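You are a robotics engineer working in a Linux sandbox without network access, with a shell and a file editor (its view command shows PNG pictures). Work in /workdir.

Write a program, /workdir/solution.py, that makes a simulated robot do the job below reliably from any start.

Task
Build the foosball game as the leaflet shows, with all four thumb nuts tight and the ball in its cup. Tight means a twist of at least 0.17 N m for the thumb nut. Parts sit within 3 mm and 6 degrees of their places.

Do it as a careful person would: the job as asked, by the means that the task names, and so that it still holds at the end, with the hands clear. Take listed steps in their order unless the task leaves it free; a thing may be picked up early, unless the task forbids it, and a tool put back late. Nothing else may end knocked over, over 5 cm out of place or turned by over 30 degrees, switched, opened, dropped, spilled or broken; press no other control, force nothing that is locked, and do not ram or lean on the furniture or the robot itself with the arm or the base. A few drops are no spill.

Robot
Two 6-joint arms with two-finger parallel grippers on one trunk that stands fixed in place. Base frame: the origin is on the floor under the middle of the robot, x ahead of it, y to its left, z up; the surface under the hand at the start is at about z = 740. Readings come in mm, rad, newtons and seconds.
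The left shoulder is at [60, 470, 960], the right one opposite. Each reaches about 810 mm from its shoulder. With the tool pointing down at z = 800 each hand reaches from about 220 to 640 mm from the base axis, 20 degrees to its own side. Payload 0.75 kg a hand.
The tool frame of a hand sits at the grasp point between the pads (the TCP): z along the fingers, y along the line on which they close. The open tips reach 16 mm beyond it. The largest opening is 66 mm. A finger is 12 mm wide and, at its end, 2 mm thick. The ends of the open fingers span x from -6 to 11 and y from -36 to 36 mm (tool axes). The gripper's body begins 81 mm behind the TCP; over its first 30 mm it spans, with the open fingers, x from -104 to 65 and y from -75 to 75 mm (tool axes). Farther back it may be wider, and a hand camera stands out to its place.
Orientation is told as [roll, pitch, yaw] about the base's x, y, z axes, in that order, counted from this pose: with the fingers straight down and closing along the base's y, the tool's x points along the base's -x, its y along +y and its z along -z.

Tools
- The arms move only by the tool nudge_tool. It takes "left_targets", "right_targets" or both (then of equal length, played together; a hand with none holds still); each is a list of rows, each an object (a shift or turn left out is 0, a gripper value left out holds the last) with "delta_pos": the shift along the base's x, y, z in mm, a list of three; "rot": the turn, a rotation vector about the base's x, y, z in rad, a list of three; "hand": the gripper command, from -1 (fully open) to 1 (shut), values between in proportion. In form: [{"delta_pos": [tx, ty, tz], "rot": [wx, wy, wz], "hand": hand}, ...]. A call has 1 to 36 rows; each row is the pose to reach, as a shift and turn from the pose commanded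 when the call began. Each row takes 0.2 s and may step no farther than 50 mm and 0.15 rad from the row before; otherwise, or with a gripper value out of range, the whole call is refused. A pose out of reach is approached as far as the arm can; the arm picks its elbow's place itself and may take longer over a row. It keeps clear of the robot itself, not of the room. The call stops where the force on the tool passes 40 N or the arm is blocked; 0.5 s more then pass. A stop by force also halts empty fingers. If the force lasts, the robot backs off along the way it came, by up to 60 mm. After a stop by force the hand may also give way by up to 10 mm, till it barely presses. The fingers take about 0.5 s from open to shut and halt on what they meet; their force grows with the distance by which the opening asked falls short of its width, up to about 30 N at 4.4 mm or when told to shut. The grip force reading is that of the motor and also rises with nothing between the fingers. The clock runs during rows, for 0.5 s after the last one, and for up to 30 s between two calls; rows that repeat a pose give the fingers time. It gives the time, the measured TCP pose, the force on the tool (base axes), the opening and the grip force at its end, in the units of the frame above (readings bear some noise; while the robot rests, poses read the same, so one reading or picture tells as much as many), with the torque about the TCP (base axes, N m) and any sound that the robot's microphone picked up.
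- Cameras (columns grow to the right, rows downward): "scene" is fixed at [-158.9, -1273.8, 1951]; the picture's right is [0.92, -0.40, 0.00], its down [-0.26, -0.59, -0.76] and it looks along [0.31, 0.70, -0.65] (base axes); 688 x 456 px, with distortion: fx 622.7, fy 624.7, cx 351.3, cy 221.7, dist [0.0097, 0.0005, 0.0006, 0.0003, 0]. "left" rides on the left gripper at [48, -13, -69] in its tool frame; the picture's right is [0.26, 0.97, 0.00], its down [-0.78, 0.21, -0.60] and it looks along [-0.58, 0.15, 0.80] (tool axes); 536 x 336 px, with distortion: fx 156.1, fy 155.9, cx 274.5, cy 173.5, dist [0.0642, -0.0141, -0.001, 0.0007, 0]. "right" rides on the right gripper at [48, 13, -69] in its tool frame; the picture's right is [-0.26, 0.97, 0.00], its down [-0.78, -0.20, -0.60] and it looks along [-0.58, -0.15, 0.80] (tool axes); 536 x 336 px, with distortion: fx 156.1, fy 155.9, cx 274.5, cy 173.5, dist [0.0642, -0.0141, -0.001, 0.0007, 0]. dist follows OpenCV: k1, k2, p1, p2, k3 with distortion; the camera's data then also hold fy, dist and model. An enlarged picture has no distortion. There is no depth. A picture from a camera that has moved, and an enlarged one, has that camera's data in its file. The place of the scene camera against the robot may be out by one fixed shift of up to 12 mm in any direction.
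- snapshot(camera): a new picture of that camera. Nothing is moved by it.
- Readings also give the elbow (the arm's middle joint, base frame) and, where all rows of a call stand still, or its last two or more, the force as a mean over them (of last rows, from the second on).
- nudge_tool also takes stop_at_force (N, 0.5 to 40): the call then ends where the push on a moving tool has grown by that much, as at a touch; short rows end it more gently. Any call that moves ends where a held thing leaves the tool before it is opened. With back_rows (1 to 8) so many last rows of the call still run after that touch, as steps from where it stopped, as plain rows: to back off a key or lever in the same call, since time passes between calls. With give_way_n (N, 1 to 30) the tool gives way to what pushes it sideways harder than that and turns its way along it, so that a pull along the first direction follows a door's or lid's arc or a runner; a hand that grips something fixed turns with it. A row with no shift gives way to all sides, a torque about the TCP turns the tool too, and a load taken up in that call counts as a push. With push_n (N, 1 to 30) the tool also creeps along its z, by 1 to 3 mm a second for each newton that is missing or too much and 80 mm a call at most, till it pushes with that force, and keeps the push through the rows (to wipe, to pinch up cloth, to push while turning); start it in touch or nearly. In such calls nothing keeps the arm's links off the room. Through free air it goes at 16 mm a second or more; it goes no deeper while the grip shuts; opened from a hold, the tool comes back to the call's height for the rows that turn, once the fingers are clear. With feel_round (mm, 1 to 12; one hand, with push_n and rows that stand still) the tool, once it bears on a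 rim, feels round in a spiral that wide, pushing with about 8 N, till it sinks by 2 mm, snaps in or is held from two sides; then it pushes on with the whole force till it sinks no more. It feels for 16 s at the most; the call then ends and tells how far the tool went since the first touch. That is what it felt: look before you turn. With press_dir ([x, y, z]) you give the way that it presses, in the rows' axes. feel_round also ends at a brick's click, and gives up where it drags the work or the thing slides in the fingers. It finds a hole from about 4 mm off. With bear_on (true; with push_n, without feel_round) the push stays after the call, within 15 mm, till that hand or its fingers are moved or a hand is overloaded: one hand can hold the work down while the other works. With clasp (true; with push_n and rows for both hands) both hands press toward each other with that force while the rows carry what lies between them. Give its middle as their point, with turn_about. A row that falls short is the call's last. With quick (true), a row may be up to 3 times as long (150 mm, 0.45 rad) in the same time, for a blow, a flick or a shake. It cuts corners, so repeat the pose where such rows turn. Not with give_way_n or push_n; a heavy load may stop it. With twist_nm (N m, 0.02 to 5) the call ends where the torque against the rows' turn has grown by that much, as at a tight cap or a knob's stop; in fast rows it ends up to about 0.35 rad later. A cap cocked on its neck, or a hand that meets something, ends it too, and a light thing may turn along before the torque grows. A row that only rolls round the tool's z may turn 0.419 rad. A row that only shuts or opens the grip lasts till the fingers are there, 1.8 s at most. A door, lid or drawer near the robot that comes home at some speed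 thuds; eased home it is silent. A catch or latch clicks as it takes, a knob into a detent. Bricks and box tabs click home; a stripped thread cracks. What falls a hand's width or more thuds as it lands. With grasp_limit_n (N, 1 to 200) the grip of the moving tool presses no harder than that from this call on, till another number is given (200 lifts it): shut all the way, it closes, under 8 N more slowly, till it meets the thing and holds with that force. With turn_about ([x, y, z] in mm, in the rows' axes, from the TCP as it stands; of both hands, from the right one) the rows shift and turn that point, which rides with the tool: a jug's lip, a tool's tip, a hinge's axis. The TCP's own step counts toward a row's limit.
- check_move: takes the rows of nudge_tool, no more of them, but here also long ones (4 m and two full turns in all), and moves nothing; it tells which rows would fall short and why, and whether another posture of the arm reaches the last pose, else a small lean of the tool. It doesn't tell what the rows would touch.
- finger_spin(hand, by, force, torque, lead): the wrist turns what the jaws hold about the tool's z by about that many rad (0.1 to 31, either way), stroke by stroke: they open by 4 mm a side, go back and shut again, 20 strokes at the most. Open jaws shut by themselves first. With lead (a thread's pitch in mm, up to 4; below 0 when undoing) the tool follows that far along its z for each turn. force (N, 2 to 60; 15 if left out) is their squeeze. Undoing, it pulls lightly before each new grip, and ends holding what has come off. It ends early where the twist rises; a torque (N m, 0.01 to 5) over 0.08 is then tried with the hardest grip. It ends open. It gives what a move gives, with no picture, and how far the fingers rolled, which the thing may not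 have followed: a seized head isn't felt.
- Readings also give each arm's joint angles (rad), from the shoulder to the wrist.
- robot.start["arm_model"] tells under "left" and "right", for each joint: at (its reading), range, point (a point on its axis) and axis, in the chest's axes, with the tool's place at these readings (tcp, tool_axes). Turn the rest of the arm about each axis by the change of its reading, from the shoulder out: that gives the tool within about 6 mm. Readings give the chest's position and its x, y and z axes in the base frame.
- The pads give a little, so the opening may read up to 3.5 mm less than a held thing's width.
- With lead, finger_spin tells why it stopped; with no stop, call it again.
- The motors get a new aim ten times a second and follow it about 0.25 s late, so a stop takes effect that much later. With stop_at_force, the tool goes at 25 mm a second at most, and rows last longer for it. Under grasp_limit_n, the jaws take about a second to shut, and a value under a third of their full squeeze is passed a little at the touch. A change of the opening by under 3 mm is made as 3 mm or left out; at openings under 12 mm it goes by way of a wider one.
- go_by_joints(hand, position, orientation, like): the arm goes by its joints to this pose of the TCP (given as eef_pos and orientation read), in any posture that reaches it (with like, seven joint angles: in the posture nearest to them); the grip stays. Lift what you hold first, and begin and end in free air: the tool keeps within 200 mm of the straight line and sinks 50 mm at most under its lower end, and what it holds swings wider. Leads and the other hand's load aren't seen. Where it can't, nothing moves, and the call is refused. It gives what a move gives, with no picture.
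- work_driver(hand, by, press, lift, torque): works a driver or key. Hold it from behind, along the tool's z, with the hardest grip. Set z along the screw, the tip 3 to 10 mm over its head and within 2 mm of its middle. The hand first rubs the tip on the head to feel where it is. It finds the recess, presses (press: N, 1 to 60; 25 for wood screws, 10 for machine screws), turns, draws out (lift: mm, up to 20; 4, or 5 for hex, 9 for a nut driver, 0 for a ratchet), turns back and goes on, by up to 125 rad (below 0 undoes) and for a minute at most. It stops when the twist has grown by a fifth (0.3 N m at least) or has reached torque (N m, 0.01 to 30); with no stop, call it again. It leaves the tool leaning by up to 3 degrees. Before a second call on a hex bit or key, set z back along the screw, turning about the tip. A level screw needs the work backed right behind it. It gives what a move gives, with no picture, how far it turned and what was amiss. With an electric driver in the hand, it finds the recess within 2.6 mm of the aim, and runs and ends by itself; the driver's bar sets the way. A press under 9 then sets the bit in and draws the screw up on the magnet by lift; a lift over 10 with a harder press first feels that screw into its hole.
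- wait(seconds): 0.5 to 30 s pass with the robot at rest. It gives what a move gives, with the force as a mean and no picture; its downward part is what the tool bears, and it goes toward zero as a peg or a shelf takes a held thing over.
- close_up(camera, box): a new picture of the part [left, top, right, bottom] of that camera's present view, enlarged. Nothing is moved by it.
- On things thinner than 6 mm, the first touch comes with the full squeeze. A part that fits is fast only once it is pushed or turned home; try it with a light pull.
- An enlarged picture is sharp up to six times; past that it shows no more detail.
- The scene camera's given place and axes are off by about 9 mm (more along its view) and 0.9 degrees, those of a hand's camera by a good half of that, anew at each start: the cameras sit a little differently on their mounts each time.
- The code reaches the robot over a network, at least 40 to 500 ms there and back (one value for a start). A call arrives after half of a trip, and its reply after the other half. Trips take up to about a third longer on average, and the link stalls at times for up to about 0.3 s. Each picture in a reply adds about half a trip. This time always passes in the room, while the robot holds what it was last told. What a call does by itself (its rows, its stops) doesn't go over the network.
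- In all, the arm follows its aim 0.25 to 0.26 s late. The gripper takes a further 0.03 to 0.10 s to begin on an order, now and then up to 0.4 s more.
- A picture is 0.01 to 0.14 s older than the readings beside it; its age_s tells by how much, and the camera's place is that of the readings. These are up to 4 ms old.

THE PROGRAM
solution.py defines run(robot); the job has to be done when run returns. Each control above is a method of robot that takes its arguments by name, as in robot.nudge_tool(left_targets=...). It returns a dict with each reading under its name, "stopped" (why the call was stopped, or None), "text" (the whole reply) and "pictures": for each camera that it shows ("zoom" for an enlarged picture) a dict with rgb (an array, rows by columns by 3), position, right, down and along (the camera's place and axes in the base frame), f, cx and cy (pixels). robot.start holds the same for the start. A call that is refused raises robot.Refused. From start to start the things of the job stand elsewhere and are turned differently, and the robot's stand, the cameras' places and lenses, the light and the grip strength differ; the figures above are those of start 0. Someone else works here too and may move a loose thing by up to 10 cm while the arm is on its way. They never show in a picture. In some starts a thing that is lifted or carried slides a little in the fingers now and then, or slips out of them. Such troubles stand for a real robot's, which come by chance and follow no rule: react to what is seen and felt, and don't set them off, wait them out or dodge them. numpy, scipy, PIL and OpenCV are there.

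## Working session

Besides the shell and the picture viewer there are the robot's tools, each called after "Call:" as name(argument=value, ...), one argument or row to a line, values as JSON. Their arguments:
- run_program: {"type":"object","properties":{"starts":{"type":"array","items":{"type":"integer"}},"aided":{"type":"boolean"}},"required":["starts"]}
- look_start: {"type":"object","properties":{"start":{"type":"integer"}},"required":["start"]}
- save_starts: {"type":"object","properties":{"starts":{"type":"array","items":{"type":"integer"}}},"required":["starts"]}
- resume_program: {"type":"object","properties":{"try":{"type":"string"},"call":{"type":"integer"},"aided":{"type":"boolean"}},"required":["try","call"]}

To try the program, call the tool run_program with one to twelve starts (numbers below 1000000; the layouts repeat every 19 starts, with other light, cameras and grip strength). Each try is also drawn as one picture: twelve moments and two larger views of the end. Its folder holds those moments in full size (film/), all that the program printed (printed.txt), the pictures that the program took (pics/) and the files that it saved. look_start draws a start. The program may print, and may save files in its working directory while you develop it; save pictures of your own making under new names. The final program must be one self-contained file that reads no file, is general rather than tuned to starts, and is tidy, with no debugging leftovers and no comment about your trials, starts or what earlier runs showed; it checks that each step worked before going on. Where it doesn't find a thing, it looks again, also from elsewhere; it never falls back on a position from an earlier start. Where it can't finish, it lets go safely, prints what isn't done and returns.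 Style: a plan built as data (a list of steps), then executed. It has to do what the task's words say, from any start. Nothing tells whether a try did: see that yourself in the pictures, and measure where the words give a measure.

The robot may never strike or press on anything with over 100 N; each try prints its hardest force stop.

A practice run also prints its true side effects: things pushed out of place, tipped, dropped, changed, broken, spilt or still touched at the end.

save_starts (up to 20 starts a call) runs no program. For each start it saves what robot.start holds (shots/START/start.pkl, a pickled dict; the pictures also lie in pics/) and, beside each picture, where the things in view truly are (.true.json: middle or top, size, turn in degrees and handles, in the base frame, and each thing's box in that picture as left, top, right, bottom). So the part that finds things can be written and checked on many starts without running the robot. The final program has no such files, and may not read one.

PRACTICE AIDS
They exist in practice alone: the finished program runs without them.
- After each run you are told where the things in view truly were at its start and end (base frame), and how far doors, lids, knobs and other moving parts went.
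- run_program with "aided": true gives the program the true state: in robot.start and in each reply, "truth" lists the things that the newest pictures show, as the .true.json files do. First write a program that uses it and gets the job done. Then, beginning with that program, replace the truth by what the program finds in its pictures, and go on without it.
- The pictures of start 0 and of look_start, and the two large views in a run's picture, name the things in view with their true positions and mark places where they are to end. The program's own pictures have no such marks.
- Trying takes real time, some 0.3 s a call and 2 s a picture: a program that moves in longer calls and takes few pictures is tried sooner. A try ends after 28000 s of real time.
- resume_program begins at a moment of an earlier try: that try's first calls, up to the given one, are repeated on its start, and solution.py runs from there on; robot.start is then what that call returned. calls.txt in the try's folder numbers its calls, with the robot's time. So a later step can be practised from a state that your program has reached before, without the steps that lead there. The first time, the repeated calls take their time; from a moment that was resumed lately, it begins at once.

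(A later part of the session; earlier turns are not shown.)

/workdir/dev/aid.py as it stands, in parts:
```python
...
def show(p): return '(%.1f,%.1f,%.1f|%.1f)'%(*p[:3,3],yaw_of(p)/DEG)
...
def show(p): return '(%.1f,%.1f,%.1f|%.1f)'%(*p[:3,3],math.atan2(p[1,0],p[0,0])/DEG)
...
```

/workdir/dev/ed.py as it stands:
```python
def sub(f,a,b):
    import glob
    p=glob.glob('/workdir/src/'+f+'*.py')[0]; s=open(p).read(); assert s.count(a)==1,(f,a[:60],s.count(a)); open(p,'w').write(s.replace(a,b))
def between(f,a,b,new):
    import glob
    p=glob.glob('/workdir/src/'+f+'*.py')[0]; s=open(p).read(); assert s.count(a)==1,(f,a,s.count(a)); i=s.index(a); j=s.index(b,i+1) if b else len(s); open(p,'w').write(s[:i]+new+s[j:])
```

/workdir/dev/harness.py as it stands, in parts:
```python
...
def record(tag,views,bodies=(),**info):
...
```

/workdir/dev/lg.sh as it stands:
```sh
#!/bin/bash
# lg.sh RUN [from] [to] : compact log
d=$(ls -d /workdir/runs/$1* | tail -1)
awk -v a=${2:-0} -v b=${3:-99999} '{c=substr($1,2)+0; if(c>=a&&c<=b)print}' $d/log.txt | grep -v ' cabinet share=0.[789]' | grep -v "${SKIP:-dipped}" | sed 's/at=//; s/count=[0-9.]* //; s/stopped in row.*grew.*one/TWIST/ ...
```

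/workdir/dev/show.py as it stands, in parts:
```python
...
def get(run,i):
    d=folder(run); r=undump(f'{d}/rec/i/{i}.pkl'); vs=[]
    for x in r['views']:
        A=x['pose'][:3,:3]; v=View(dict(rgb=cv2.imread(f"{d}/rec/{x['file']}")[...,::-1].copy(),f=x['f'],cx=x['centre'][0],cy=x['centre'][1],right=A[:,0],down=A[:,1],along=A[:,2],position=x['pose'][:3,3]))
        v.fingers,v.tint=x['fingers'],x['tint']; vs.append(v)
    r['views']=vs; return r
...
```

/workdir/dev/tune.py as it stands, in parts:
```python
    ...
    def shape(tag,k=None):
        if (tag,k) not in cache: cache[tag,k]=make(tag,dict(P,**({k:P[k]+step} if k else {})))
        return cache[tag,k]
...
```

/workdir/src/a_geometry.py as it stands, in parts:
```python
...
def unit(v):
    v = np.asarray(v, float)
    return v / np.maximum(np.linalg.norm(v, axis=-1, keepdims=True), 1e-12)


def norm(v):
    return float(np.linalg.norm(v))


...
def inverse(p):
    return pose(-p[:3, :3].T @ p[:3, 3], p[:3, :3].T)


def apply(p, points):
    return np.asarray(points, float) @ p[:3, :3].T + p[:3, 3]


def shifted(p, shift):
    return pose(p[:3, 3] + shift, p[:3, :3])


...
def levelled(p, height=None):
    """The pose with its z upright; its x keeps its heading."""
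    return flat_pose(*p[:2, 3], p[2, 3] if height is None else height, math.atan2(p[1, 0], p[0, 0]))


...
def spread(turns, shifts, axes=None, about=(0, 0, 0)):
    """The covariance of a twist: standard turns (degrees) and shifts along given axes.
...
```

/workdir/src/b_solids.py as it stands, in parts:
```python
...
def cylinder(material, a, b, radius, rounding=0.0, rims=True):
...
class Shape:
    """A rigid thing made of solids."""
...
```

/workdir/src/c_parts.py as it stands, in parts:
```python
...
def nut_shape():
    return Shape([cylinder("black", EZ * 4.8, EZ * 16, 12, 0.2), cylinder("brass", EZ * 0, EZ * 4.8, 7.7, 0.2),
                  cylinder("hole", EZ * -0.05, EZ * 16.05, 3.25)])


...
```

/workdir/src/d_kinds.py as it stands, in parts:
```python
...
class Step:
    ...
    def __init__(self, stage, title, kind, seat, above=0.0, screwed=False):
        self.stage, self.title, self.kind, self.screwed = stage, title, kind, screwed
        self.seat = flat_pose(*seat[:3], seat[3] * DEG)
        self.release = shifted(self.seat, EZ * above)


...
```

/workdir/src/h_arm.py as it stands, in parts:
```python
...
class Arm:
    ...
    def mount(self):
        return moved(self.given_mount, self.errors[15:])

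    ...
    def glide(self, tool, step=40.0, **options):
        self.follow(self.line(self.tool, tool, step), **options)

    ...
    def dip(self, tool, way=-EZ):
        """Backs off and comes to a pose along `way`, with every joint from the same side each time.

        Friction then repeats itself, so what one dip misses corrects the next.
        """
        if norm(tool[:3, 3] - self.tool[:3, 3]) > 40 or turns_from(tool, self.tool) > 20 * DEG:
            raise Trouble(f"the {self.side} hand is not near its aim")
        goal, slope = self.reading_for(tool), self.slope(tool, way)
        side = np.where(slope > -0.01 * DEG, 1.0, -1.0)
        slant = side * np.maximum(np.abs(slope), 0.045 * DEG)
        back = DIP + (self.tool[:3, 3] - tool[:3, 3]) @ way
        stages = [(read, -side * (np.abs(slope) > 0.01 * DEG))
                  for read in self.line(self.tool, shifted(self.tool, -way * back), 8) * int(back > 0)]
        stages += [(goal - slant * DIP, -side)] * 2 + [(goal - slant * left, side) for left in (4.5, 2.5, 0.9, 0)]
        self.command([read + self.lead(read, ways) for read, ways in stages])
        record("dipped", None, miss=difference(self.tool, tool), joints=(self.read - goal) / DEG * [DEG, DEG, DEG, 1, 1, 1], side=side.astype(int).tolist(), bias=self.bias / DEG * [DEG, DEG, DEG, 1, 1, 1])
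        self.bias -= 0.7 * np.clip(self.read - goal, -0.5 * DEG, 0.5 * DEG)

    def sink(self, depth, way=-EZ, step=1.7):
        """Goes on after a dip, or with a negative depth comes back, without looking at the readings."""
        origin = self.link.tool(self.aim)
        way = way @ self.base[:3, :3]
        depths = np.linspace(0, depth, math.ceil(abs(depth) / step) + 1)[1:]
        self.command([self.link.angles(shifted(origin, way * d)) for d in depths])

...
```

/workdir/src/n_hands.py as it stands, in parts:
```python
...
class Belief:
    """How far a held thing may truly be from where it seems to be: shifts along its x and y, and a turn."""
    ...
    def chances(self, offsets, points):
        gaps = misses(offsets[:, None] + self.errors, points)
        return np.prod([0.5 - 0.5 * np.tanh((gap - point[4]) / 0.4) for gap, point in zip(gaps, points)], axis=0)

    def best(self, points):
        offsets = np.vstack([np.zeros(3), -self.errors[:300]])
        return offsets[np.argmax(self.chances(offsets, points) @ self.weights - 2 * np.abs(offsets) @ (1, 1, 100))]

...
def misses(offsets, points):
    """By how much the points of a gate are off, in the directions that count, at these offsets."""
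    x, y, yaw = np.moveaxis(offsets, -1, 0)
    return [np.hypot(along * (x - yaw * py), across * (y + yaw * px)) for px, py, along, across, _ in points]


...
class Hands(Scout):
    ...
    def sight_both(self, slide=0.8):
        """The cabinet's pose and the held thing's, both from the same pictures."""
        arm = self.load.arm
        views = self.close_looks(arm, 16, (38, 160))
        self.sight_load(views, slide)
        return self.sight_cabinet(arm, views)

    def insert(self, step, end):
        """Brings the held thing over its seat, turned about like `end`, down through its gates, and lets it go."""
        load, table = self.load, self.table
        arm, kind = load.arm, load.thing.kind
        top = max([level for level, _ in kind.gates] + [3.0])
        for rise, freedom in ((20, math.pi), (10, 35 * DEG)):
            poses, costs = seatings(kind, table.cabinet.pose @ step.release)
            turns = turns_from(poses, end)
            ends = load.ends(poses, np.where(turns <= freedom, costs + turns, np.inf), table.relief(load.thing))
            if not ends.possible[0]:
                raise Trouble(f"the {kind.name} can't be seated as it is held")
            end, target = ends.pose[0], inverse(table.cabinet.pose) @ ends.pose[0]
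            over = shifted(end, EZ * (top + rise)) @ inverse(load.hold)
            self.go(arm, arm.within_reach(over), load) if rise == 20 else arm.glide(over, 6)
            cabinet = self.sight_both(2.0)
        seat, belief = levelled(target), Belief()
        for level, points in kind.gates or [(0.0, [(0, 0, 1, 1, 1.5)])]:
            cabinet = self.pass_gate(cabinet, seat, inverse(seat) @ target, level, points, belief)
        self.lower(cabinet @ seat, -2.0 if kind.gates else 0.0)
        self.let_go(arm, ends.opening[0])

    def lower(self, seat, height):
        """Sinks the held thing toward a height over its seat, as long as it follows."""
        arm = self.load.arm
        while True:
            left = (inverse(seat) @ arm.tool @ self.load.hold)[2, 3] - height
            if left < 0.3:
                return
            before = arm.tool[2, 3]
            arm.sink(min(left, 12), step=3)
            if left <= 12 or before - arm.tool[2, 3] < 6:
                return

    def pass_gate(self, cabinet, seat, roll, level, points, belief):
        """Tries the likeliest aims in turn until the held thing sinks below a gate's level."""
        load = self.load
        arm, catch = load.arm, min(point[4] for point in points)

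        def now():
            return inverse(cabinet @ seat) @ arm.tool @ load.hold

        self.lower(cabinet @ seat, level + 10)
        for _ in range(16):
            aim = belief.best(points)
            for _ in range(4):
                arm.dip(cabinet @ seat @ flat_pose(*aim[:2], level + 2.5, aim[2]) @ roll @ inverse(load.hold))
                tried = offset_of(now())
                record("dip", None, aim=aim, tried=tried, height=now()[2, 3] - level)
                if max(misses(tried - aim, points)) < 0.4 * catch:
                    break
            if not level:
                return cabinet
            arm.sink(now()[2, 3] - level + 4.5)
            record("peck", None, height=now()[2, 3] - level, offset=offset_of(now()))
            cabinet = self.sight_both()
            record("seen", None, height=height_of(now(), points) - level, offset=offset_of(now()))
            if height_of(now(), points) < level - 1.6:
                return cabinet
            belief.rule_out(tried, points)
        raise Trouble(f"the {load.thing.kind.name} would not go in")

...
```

View /tmp/m.png

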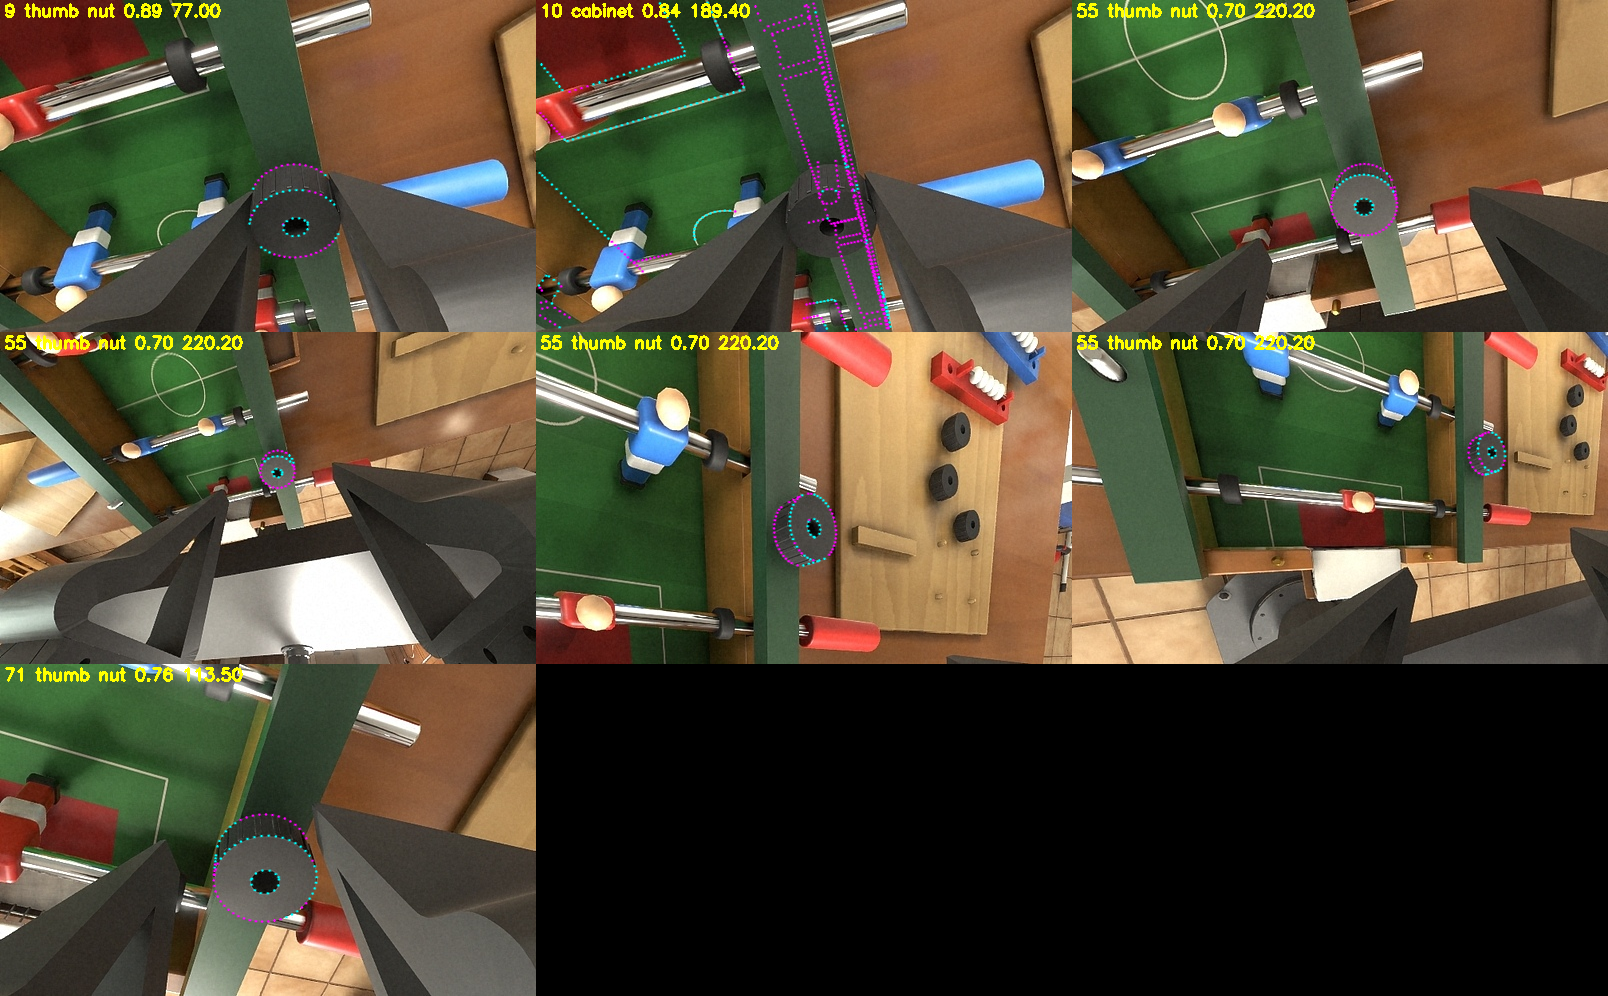

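```bash
cd /workdir; cat > /tmp/d3.py <<'E'
exec(open('/workdir/dev/show.py').read().split("if __name__")[0])
cases=[('032',51,52,100),('032',82,83,103),('032',84,85,100),('033',9,10,100),('033',11,12,103),('033',15,16,100),('032',57,56,100),('032',71,70,94),('032',90,89,100),('032',104,103,94)]
for r,hole,low in ((12,3.25,4.8),(12.15,3.25,4.8),(12.3,3.25,4.8),(12.15,3.1,4.8),(12.15,3.25,5.2)):
    S=Shape([cylinder("black", EZ * low, EZ * 16, r, 0.2), cylinder("brass", EZ * 0, EZ * low, 7.7, 0.2),cylinder("hole", EZ * -0.05, EZ * 16.05, hole)])
    out=[]
    for run,i,j,z in cases:
        a=get(run,i); C=get(run,j)['bodies'][0][1]; P=a['bodies'][0][1]
        others=[(CABINET,C)]+[(s.kind.shape,C@s.seat) for s in PLAN if s.stage<5]
        f=fit(a['views'],S,P,spread(1,1.5),others); L=inverse(C)@f.pose; e=unit(apply(inverse(C),a['views'][0].eye)-L[:3,3])[:2]
        off=L[:2,3]-np.sign(L[:2,3])*STUD; out.append('%5.2f/%5.2f'%(L[2,3]-z,off@unit(e)))
    print(r,hole,low,' '.join(out))
E
OMP_NUM_THREADS=1 python3 /tmp/d3.py; dev/lg.sh 033 750 800 | grep -v ' dip ' | cut -c1-80 | head -40
```

```text
12 3.25 4.8  0.62/ 0.75  1.31/-0.93  1.34/ 1.09  2.13/ 1.91  1.63/-0.65  1.91/ 1.77  0.55/ 0.31 -0.01/ 0.21  1.64/ 1.44  0.81/ 1.62
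12.15 3.25 4.8 -0.04/ 0.33  0.62/-1.42  0.65/ 0.61  1.62/ 1.49  1.06/-1.14  1.35/ 1.28 -0.49/-0.17 -0.87/-0.34  0.63/ 0.93  0.06/ 1.12
12.3 3.25 4.8 -0.66/-0.08 -0.03/-1.89  0.08/ 0.22  1.13/ 1.10  0.54/-1.59  0.82/ 0.81 -1.50/-0.63 -1.70/-0.86 -0.36/ 0.42 -0.72/ 0.61
12.15 3.1 4.8  0.22/ 0.40  0.67/-1.41  0.74/ 0.66  1.70/ 1.53  1.11/-1.13  1.53/ 1.42 -0.31/-0.11 -0.75/-0.28  0.82/ 0.99  0.23/ 1.16
12.15 3.25 5.2  0.29/ 0.67  1.02/-1.00  1.28/ 1.25  2.06/ 1.98  1.51/-0.60  1.67/ 1.67 -0.21/ 0.05 -0.70/-0.14  0.82/ 1.16  0.29/ 1.32
c753 t1156 peck height=-1.63 offset=[ 2.03 -0.23 0. ]
c755 t1156 #21 thumb nut s=0.89 (324.6,50.7,842.5|179 t1)
c755 t1156 seen height=-0.95 offset=[ 1.69 -0.21 0. ]
c760 t1167 peck height=0.69 offset=[ 1.01 -0.95 0. ]
c762 t1167 #23 thumb nut s=0.89 (324.9,51.2,842.7|179 t1)
c762 t1167 seen height=-0.70 offset=[ 2.14 -0.3 0.01]
c767 t1178 peck height=-0.62 offset=[ 1.41 -0.62 0.01]
c769 t1178 #25 thumb nut s=0.89 (325.6,51.7,842.7|179 t1)
c769 t1178 seen height=-0.57 offset=[ 2.38 -0.34 0.02]
c774 t1189 peck height=0.93 offset=[-0.55 -2.71 0.01]
c776 t1189 #27 thumb nut s=0.81 (328.3,54.4,843.1|179 t1)
c776 t1189 seen height=-0.51 offset=[ 1.97 -0.28 0.03]
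c779 t1196 peck height=1.02 offset=[-1.45 -3.01 0.02]
c781 t1196 #29 thumb nut s=0.80 (331.8,56.5,844.6|178 t1)
c781 t1196 seen height=1.39 offset=[ 1.78 -0.14 0.04]
c783 t1200 peck height=0.90 offset=[ 0.6 -1.59 0.01]
c785 t1200 #31 thumb nut s=0.82 (332.5,57.9,843.4|177 t1)
c785 t1200 seen height=-0.41 offset=[ 1.95 -0.38 0.02]
c790 t1211 peck height=-1.08 offset=[ 1.13 -0.7 0. ]
c792 t1211 #33 thumb nut s=0.81 (332.9,58.5,842.8|176 t1)
c792 t1211 seen height=-0.73 offset=[ 2.26 -0.4 0.01]
c797 t1222 peck height=-0.69 offset=[ 0.23 -1.4 0.01]
c799 t1222 #35 thumb nut s=0.79 (334.9,59.2,842.4|176 t1)
c799 t1222 seen height=-0.88 offset=[ 1.99 -0.43 0.02]
```

```bash
cd /workdir; cat > /tmp/e.py <<'E'
import sys; sys.path.insert(0,'/workdir/dev')
from ed import *
sub('c_','EZ * 4.8, EZ * 16, 12, 0.2','EZ * 4.8, EZ * 16, 12.2, 0.2')
sub('h_','''        self.bias -= 0.7 * np.clip(self.read - goal, -0.5 * DEG, 0.5 * DEG)
''','''        gain = np.interp(norm(self.tool[:3, 3] - tool[:3, 3]), (1.5, 4), (0.4, 0.75))
        self.bias -= gain * np.clip(self.read - goal, -DEG, DEG)
''')
sub('n_','''        seat, belief = levelled(target), Belief()
        for level, points in kind.gates or [(0.0, [(0, 0, 1, 1, 1.5)])]:
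            cabinet = self.pass_gate(cabinet, seat, inverse(seat) @ target, level, points, belief)
''','''        seat, roll, belief = levelled(target), inverse(levelled(target)) @ target, Belief()
        if step.screwed:
            seat = shifted(seat, self.sight_error(cabinet, shifted(target, -EZ * step.above)))
            arm.glide(shifted(cabinet @ seat, EZ * (top + 10)) @ inverse(load.hold), 8)
            cabinet = self.sight_both()
        for level, points in kind.gates or [(0.0, [(0, 0, 1, 1, 1.5)])]:
            cabinet = self.pass_gate(cabinet, seat, roll, level, points, belief)
''')
sub('n_','''    def lower(self, seat, height):''','''    def sight_error(self, cabinet, seat):
        """How far off the held nut appears, along the line of sight: it is set on the rail beside its seat to tell."""
        load = self.load
        arm = load.arm
        tool = max((cabinet @ shifted(seat, EX * 30 * side) @ inverse(load.hold) for side in SIDES), key=arm.room)
        arm.glide(shifted(tool, EZ * 19), 8)
        arm.dip(shifted(tool, EZ * 3))
        arm.sink(arm.tool[2, 3] - tool[2, 3] + 5)
        local = inverse(self.sight_both()) @ arm.tool
        sight = local[:3, :3] @ (arm.mount[:3, 3] - apply(load.hold, NUT.shape.high * EZ))
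        height = (local @ load.hold)[2, 3] - seat[2, 3]
        record("sounded", None, height=height)
        arm.glide(shifted(tool, EZ * 19), 8)
        return sight / sight[2] * np.clip(height, -2.5, 2.5)

    def lower(self, seat, height):''')
sub('n_','''        arm, catch = load.arm, min(point[4] for point in points)
''','''        arm = load.arm
''')
sub('n_','''        for _ in range(16):
            aim = belief.best(points)
            for _ in range(4):
''','''        for _ in range(20):
            aim = belief.best(points)
            for _ in range(5):
''')
sub('n_','''                if max(misses(tried - aim, points)) < 0.4 * catch:
                    break
''','''                chance, best = belief.chances(np.array([tried, aim]), points) @ belief.weights
                if chance > 0.55 * best:
                    break
''')
E
python3 /tmp/e.py
```

```text
(no output)
```

Call:
resume_program(
  try="032_start3",
  call=692,
)

```text
start 3: the program ran to its end; ended at 1087 s after 17 calls; force stops 0; side effects: mg nut1 is still touched; picture: runs/034_start3/film.png
truly, at the start (base frame, mm): foosball cabinet middle [470.0, -64.0, 791.0], turned 7.0 degrees; red keeper rod middle [404.0, 370.0, 787.0], turned -72.0 degrees; blue forward rod middle [464.0, 334.0, 787.0], turned 108.0 degrees; red forward rod middle [436.0, 270.0, 787.0], turned -72.0 degrees; blue keeper rod middle [496.0, 234.0, 787.0], turned 108.0 degrees; side rail middle [450.0, -243.0, 762.0], turned 0.0 degrees; goal middle [302.0, -342.0, 773.0], turned -11.0 degrees; red score bar middle [492.0, -373.0, 760.0], turned 0.0 degrees; side rail middle [450.0, -287.0, 762.0], turned 0.0 degrees; goal middle [423.0, -465.0, 768.0], turned 71.0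 degrees; blue score bar middle [547.0, -424.0, 760.0], turned 174.0 degrees; yellow ball middle [585.0, -370.0, 758.0], turned -90.0 degrees; thumb nut middle [316.0, -454.0, 748.0], turned 141.0 degrees; thumb nut middle [452.0, -345.0, 756.0], turned 71.0 degrees; thumb nut middle [384.0, -370.0, 756.0], turned 3.0 degrees; thumb nut middle [411.0, -331.0, 756.0], turned 180.0 degrees
truly, at the end (base frame, mm): foosball cabinet middle [386.0, -46.0, 791.0], turned -3.0 degrees; red keeper rod middle [283.0, -53.0, 803.0], turned -3.0 degrees; blue forward rod middle [351.0, -10.0, 803.0], turned 177.0 degrees; red forward rod middle [422.0, -57.0, 803.0], turned -3.0 degrees; blue keeper rod middle [495.0, -17.0, 803.0], turned 177.0 degrees; side rail middle [383.0, -113.0, 828.0], turned 177.0 degrees; goal middle [235.0, -26.0, 789.0], turned 178.0 degrees; red score bar middle [492.0, -373.0, 760.0], turned 0.0 degrees; side rail middle [390.0, 46.0, 828.0], turned -3.0 degrees; goal middle [538.0, -39.0, 789.0], turned -3.0 degrees; blue score bar middle [547.0, -424.0, 760.0], turned 174.0 degrees; yellow ball middle [585.0, -370.0, 758.0], turned -90.0 degrees; thumb nut middle [313.0, -109.0, 842.0], turned -158.0 degrees; thumb nut middle [321.0, 51.0, 856.0], turned -12.0 degrees; thumb nut middle [453.0, -115.0, 842.0], turned -103.0 degrees; thumb nut middle [411.0, -331.0, 756.0], turned 180.0 degrees
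Traceback (most recent call last):
  File "/workdir/dev/harness.py", line 75, in main
    b.build(); print('left:',[s.title for s in b.waiting])
    ~~~~~~~^^
  File "/workdir/src/o_builder.py", line 126, in build
    going = self.attempt(step.title, self.carry_out, step)
  File "/workdir/src/o_builder.py", line 110, in attempt
    action(*arguments)
    ~~~~~~^^^^^^^^^^^^
  File "/workdir/src/o_builder.py", line 75, in carry_out
    self.fetch(step)
    ~~~~~~~~~~^^^^^^
  File "/workdir/src/o_builder.py", line 65, in fetch
    self.insert(step, leg.end)
    ~~~~~~~~~~~^^^^^^^^^^^^^^^
  File "/workdir/src/n_hands.py", line 166, in insert
    seat = shifted(seat, self.sight_error(cabinet, shifted(target, -EZ * step.above)))
                                                                         ^^^^^^^^^^
AttributeError: 'Step' object has no attribute 'above'

calls 709 t 1086 cpu 4
```

```bash
cd /workdir; python3 -m pyflakes --version 2>&1 | head -1; python3 - <<'E'
import sys; sys.path.insert(0,'/workdir/dev')
from ed import *
sub('d_','''self.stage, self.title, self.kind, self.screwed = stage, title, kind, screwed''','''self.stage, self.title, self.kind, self.above, self.screwed = stage, title, kind, above, screwed''')
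E
```

```text
python3.13: No module named pyflakes
```

Call:
resume_program(
  try="032_start3",
  call=692,
)

```text
start 3: the program ran to its end; ended at 1744 s after 454 calls; force stops 0; side effects: none; picture: runs/035_start3/film.png
truly, at the start (base frame, mm): foosball cabinet middle [470.0, -64.0, 791.0], turned 7.0 degrees; red keeper rod middle [404.0, 370.0, 787.0], turned -72.0 degrees; blue forward rod middle [464.0, 334.0, 787.0], turned 108.0 degrees; red forward rod middle [436.0, 270.0, 787.0], turned -72.0 degrees; blue keeper rod middle [496.0, 234.0, 787.0], turned 108.0 degrees; side rail middle [450.0, -243.0, 762.0], turned 0.0 degrees; goal middle [302.0, -342.0, 773.0], turned -11.0 degrees; red score bar middle [492.0, -373.0, 760.0], turned 0.0 degrees; side rail middle [450.0, -287.0, 762.0], turned 0.0 degrees; goal middle [423.0, -465.0, 768.0], turned 71.0 degrees; blue score bar middle [547.0, -424.0, 760.0], turned 174.0 degrees; yellow ball middle [585.0, -370.0, 758.0], turned -90.0 degrees; thumb nut middle [316.0, -454.0, 748.0], turned 141.0 degrees; thumb nut middle [452.0, -345.0, 756.0], turned 71.0 degrees; thumb nut middle [384.0, -370.0, 756.0], turned 3.0 degrees; thumb nut middle [411.0, -331.0, 756.0], turned 180.0 degrees
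truly, at the end (base frame, mm): foosball cabinet middle [444.0, -36.0, 791.0], turned 36.0 degrees; red keeper rod middle [373.0, -112.0, 803.0], turned 36.0 degrees; blue forward rod middle [399.0, -30.0, 803.0], turned -144.0 degrees; red forward rod middle [479.0, -21.0, 803.0], turned 36.0 degrees; blue keeper rod middle [508.0, 58.0, 803.0], turned -144.0 degrees; side rail middle [483.0, -90.0, 828.0], turned -144.0 degrees; goal middle [314.0, -114.0, 789.0], turned -144.0 degrees; red score bar middle [323.0, -108.0, 834.0], turned -144.0 degrees; side rail middle [389.0, 39.0, 828.0], turned 36.0 degrees; goal middle [558.0, 64.0, 789.0], turned 36.0 degrees; blue score bar middle [550.0, 58.0, 834.0], turned 36.0 degrees; yellow ball middle [494.0, -105.0, 807.0], turned 116.0 degrees; thumb nut middle [426.0, -130.0, 842.0], turned -119.0 degrees; thumb nut middle [333.0, -2.0, 842.0], turned 0.0 degrees; thumb nut middle [539.0, -48.0, 842.0], turned -64.0 degrees; thumb nut middle [446.0, 80.0, 842.0], turned -178.0 degrees
nut at the blue end, plain side: the cabinet is not where it was
left: []
calls 1146 t 1744 cpu 44
```

```bash
cd /workdir; SKIP='dipped\| dip \|stroke stopped=None\|#.* thumb nut s=0.[789]\|nut height=[2-7]\|close in' W=150 dev/lg.sh 035
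```

```text
c692 t0 CHECKPOINT done=10 cpu=0
c694 t1068 #0 kept thumb nut q=0.66 (463.7,-347.5,738.8|-97 t36)
c694 t1068 #1 refound thumb nut q=0.93 (464.3,-342.8,745.0|6 t4)
c694 t1068 #2 kept red score bar q=0.77 (504.8,-369.5,746.8|90 t1)
c694 t1068 leg arm=right cost=0.14 last=True start=(464.8,-340.2,767.1|-99 t5) end=(328.7,50.8,858.7|179 t9)
c696 t1072 #3 thumb nut s=0.91 (463.4,-341.7,746.0|-99 t1)
c700 t1078 shut opening=22.60 miss=[-0.2 0.04 -0.08 -0.61 -0.88 0.01]
c703 t1080 #4 thumb nut s=0.95 (463.4,-343.1,774.7|-99 t2)
c706 t1085 #5 thumb nut s=0.91 (325.5,56.5,864.5|180 t1)
c709 t1087 #7 thumb nut s=0.89 (327.3,52.7,849.7|179 t1)
c714 t1092 #9 thumb nut s=0.83 (297.7,53.0,836.2|178 t2)
c714 t1092 sounded height=1.87
c718 t1096 #11 thumb nut s=0.90 (325.9,51.8,856.0|178 t0)
c723 t1105 peck height=-0.92 offset=[ 0. -0.34 0 ]
c725 t1105 #13 thumb nut s=0.90 (325.6,51.9,844.4|178 t1)
c725 t1105 seen height=-0.55 offset=[ 0.12 -0.64 0 ]
c727 t1110 peck height=-1.09 offset=[-0.33 -0.67 0 ]
c729 t1110 #15 thumb nut s=0.71 (326.3,51.5,843.8|178 t1)
c729 t1110 seen height=-1.16 offset=[-0.63 -0.2 0. ]
c735 t1123 peck height=1.12 offset=[-0.36 0.42 0. ]
c737 t1123 #17 thumb nut s=0.91 (325.4,51.3,842.2|178 t2)
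c737 t1123 seen height=-3.21 offset=[-0.23 0.02 0 ]
c748 t1139 #21 thumb nut s=0.80 (328.5,51.1,840.4|178 t0)
c748 t1139 seated miss=[[-0.1, -0.1, 0.4], [-0.1, -0.1, 0.4]] s=0.80
c755 t1151 pin opening=5.30
c759 t1156 pull pin=3 whole=(8,13) gone=[-0.39 9. -0.32] opening=5.30 to=(395.0,-22.1,740.0|-1 t0)
c766 t1163 #25 thumb nut s=0.89 (324.3,55.0,838.2|0 t1)
c776 t1179 #27 thumb nut s=0.88 (324.4,55.3,837.6|0 t0)
c783 t1190 #29 thumb nut s=0.85 (324.4,55.9,837.1|0 t0)
c791 t1202 #31 thumb nut s=0.86 (324.7,56.0,836.1|0 t1)
c800 t1217 #32 cabinet s=0.69 (395.5,-23.6,739.8|0 t0)
c800 t1217 #33 thumb nut s=0.84 (324.5,55.9,835.6|0 t0)
c801 t1219 nut height=1.76 miss=[-0.26 0.09 -0.01 -0.05 -0.8 -0.44] opening=21.40
c807 t1229 #35 thumb nut s=0.87 (324.7,58.0,834.4|-0 t1)
c809 t1233 nut height=1.16 miss=[ 0.1 -0.17 -0.3 0.08 0.04 -0.09] opening=22.00
c815 t1242 #37 thumb nut s=0.83 (324.8,57.8,833.7|-0 t1)
c816 t1243 nut height=0.33 miss=[-0.08 0.13 0.4 -0.21 -0.42 0.07] opening=21.70
c817 t1244 wring twist=0.060 lag=0.054 opening=21.40
c818 t1245 wring twist=0.000 lag=0.058 opening=21.40
c819 t1246 wring twist=0.060 lag=0.050 opening=21.40
c820 t1250 reply stopped=TWIST
c820 t1250 stroke stopped=TWIST angle=2.29 moment=[-0.27, -0.07, -0.19]
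c825 t1255 #39 thumb nut s=0.87 (323.9,61.8,833.3|-1 t1)
c829 t1262 nut height=-0.099 miss=[-0.18 0.28 0.36 -0.22 0.04 0.87] opening=22.90
c830 t1263 wring twist=0.31 lag=0.23 opening=22.90
c831 t1264 wring twist=0.20 lag=0.14 opening=22.60
c832 t1266 wring twist=0.10 lag=0.069 opening=21.70
c833 t1267 wring twist=0.23 lag=0.19 opening=21.10
c834 t1268 wring twist=0.45 lag=0.39 opening=21.40
c835 t1269 wring twist=0.62 lag=0.57 opening=21.40
c838 t1272 CHECKPOINT done=11 cpu=12
c841 t1281 #40 kept thumb nut q=0.39 (426.0,-341.1,754.6|-93 t78)
c841 t1281 #41 refound thumb nut q=0.91 (422.0,-327.9,744.7|7 t1)
c841 t1281 leg arm=right cost=2.14 last=True start=(421.1,-330.5,770.0|-113 t27) end=(462.4,57.6,861.9|-136 t27)
c843 t1285 #42 thumb nut s=0.87 (420.8,-328.9,747.9|-113 t2)
c847 t1291 shut opening=21.40 miss=[-0.52 -0.12 -0.13 -0.29 -0.86 -1.3 ]
c850 t1292 #43 thumb nut s=0.92 (420.2,-328.0,775.2|-113 t1)
c853 t1297 #44 thumb nut s=0.80 (460.7,65.5,862.5|-134 t1)
c856 t1299 #46 thumb nut s=0.78 (462.9,65.0,856.9|-135 t1)
c861 t1304 #48 thumb nut s=0.76 (435.5,61.5,835.8|-136 t0)
c861 t1304 sounded height=1.10
c865 t1307 #50 thumb nut s=0.81 (463.5,61.1,854.6|-136 t0)
c867 t1311 peck height=-0.78 offset=[-0.57 -0.71 0. ]
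c869 t1311 #52 thumb nut s=0.81 (463.7,60.6,843.8|-136 t0)
c869 t1311 seen height=-1.17 offset=[-0.48 -0.44 0. ]
c871 t1316 peck height=-3.46 offset=[-0.01 -0.06 0.01]
c873 t1316 #54 thumb nut s=0.75 (463.5,59.8,841.5|-135 t2)
c873 t1316 seen height=-3.29 offset=[ 0.39 -0.11 0.01]
c884 t1331 #58 thumb nut s=0.78 (465.9,62.0,839.4|-135 t0)
c884 t1331 seated miss=[[-0.2, 0.1, -0.7], [-0.2, 0.0, -0.6]] s=0.78
c887 t1337 #60 thumb nut s=0.84 (463.9,62.1,838.7|-1 t1)
c898 t1355 #62 thumb nut s=0.70 (463.4,62.7,838.4|-0 t1)
c907 t1370 #64 thumb nut s=0.71 (463.2,62.8,837.1|-0 t1)
c917 t1387 #66 thumb nut s=0.72 (462.1,64.3,835.5|0 t1)
c925 t1400 #67 cabinet s=0.031 (394.2,-15.2,740.9|-1 t0)
c925 t1400 trouble text=the cabinet is not where it was
c930 t1410 #68 cabinet s=0.088 (392.6,-7.8,738.9|0 t0)
c932 t1413 #69 spot q=0.000
c934 t1419 #70 spot q=0.50 (486.3,-62.9,738.5|45 t3)
c944 t1439 pin opening=4.70
c947 t1443 pull pin=4 whole=(0,45) gone=[ 1.85 31.24 -1.51] opening=4.70 to=(493.7,-33.1,740.0|42 t0)
c948 t1443 #73 cabinet s=0.55 (492.4,-35.4,739.5|42 t0)
c952 t1449 pull pin=4 whole=(-65,37) gone=[-34.09 21.86 -0.28] opening=4.70 to=(474.7,-24.8,740.0|35 t0)
c953 t1449 #74 cabinet s=0.57 (475.3,-24.8,739.9|35 t0)
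c955 t1453 pull pin=4 whole=(-60,0) gone=[-29.84 -2.5 0.2 ] opening=4.70 to=(453.6,-34.2,740.0|30 t0)
c956 t1453 #75 cabinet s=0.55 (454.9,-35.3,739.9|30 t0)
c968 t1474 pin opening=4.70
c972 t1479 pull pin=7 whole=(-52,30) gone=[-22.03 22.95 0.21] opening=4.70 to=(443.5,-22.0,740.0|36 t0)
c979 t1486 #79 thumb nut s=0.85 (453.0,83.3,834.4|36 t1)
c984 t1496 nut height=1.74 miss=[-0.02 -0.06 -0.16 0.01 -0.42 -0.28] opening=22.60
c990 t1504 #81 thumb nut s=0.77 (453.3,83.3,834.6|37 t1)
c994 t1512 nut height=1.84 miss=[-0.13 0.08 0.09 -0.12 0.44 -0.29] opening=21.70
c1000 t1522 #83 thumb nut s=0.74 (452.9,83.2,833.4|36 t1)
c1003 t1527 nut height=0.87 miss=[ 0.18 0.13 0.12 -0.23 0.29 -0.94] opening=21.40
c1004 t1532 reply stopped=TWIST
c1004 t1532 stroke stopped=TWIST angle=1.02 moment=[-0.23, -0.07, -0.26]
c1009 t1537 #85 thumb nut s=0.73 (453.2,83.2,833.4|36 t1)
c1013 t1544 nut height=0.69 miss=[-0.25 -0.34 -0.01 2.44 -3.07 9.56] opening=21.40
c1014 t1545 wring twist=0.34 lag=0.33 opening=21.40
c1015 t1546 wring twist=0.41 lag=0.34 opening=21.40
c1018 t1550 CHECKPOINT done=12 cpu=30
c1021 t1559 #86 kept red score bar q=0.80 (505.1,-373.8,746.8|91 t1)
c1021 t1559 leg arm=right cost=0.30 last=True start=(504.7,-371.0,766.9|-89 t1) end=(331.6,-108.2,840.5|126 t0)
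c1024 t1562 #87 red score bar s=0.85 (503.5,-373.8,746.9|-89 t0)
c1028 t1568 shut opening=14.90 miss=[-0.2 -0.03 0.09 -1.3 -0.85 -0.96]
c1031 t1570 #88 red score bar s=0.66 (502.6,-374.9,774.3|-90 t0)
c1034 t1576 #89 red score bar s=0.74 (332.6,-103.6,852.2|126 t1)
c1037 t1578 #91 red score bar s=0.75 (334.5,-104.3,841.9|127 t1)
c1041 t1585 peck height=-4.07 offset=[-0.36 0.02 0 ]
c1043 t1585 #93 red score bar s=0.69 (331.6,-107.1,826.4|127 t1)
c1043 t1585 seen height=-4.15 offset=[-0.08 0 0. ]
c1053 t1596 #97 red score bar s=0.69 (332.3,-107.2,822.0|126 t2)
c1053 t1596 seated miss=[[-0.2, 0.4, 0.5], [-0.2, -0.1, -0.6]] s=0.69
c1053 t1596 CHECKPOINT done=13 cpu=34
c1055 t1601 #98 kept blue score bar q=0.80 (561.5,-423.7,748.6|84 t0)
c1055 t1601 #99 refound blue score bar q=0.83 (561.5,-423.7,748.6|84 t0)
c1055 t1601 #100 kept ball q=0.000 (594.9,-367.2,758.8|-8 t0)
c1055 t1601 #101 refound ball q=0.91 (599.2,-370.2,753.3|-8 t0)
c1055 t1601 leg arm=right cost=4.51 last=False start=(561.2,-426.3,767.1|84 t0) end=(263.0,58.7,758.5|-90 t0)
c1058 t1607 #102 blue score bar s=0.86 (560.2,-425.0,748.6|84 t1)
c1062 t1613 shut opening=14.90 miss=[ 0.12 -0.08 0.03 -2.07 1.33 -0.87]
c1065 t1615 #103 blue score bar s=0.80 (556.2,-424.1,774.8|85 t5)
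c1068 t1623 #104 blue score bar s=0.68 (259.2,55.6,762.3|-89 t3)
c1077 t1642 #105 kept blue score bar q=0.71 (263.1,53.6,741.4|-90 t2)
c1077 t1642 #106 refound blue score bar q=0.74 (263.1,53.6,741.4|-90 t2)
c1077 t1642 leg arm=left cost=1.39 last=True start=(263.7,71.8,758.4|-89 t18) end=(547.5,76.2,839.1|-53 t18)
c1080 t1648 #107 blue score bar s=0.72 (261.9,53.9,740.8|-90 t1)
c1086 t1658 shut opening=14.90 miss=[-0.21 -0.15 -0.44 -0.18 -0.38 0.24]
c1089 t1659 #108 blue score bar s=0.69 (261.3,53.2,765.8|-90 t1)
c1092 t1663 #109 blue score bar s=0.64 (560.1,50.0,850.0|-54 t1)
c1095 t1666 #111 blue score bar s=0.67 (553.2,54.7,836.9|-55 t3)
c1099 t1674 peck height=-1.58 offset=[-0.52 -0.22 0 ]
c1101 t1674 #113 blue score bar s=0.65 (555.2,62.9,827.3|-54 t1)
c1101 t1674 seen height=-2.17 offset=[-0.79 -0.12 0 ]
c1111 t1684 #117 blue score bar s=0.67 (556.2,62.7,821.8|-54 t2)
c1111 t1684 seated miss=[[-0.3, 0.7, -1.2], [-0.3, -1.1, 0.8]] s=0.67
c1111 t1684 CHECKPOINT done=14 cpu=41
c1114 t1693 #118 kept ball q=0.71 (597.7,-370.7,748.0|-8 t0)
c1114 t1693 #119 refound ball q=0.84 (597.4,-370.6,755.3|-9 t3)
c1114 t1693 leg arm=right cost=2.82 last=True start=(597.8,-369.6,768.8|97 t18) end=(502.5,-101.2,822.2|-53 t18)
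c1116 t1700 #120 ball s=0.82 (597.3,-373.2,755.6|96 t3)
c1120 t1705 shut opening=17.70 miss=[0 -0.41 -0.22 0.76 -0.48 -0.2 ]
c1123 t1707 #121 ball s=0.81 (598.2,-373.7,783.2|96 t3)
c1126 t1715 #122 ball s=0.73 (504.2,-103.4,835.0|-54 t1)
c1129 t1717 #124 ball s=0.70 (503.3,-104.7,824.5|-54 t1)
c1142 t1734 #128 ball s=0.72 (501.5,-101.6,806.4|-54 t0)
c1142 t1734 seated miss=[[-0.1, -0.8, 1.0], [-0.1, -0.8, 1.0]] s=0.72
```

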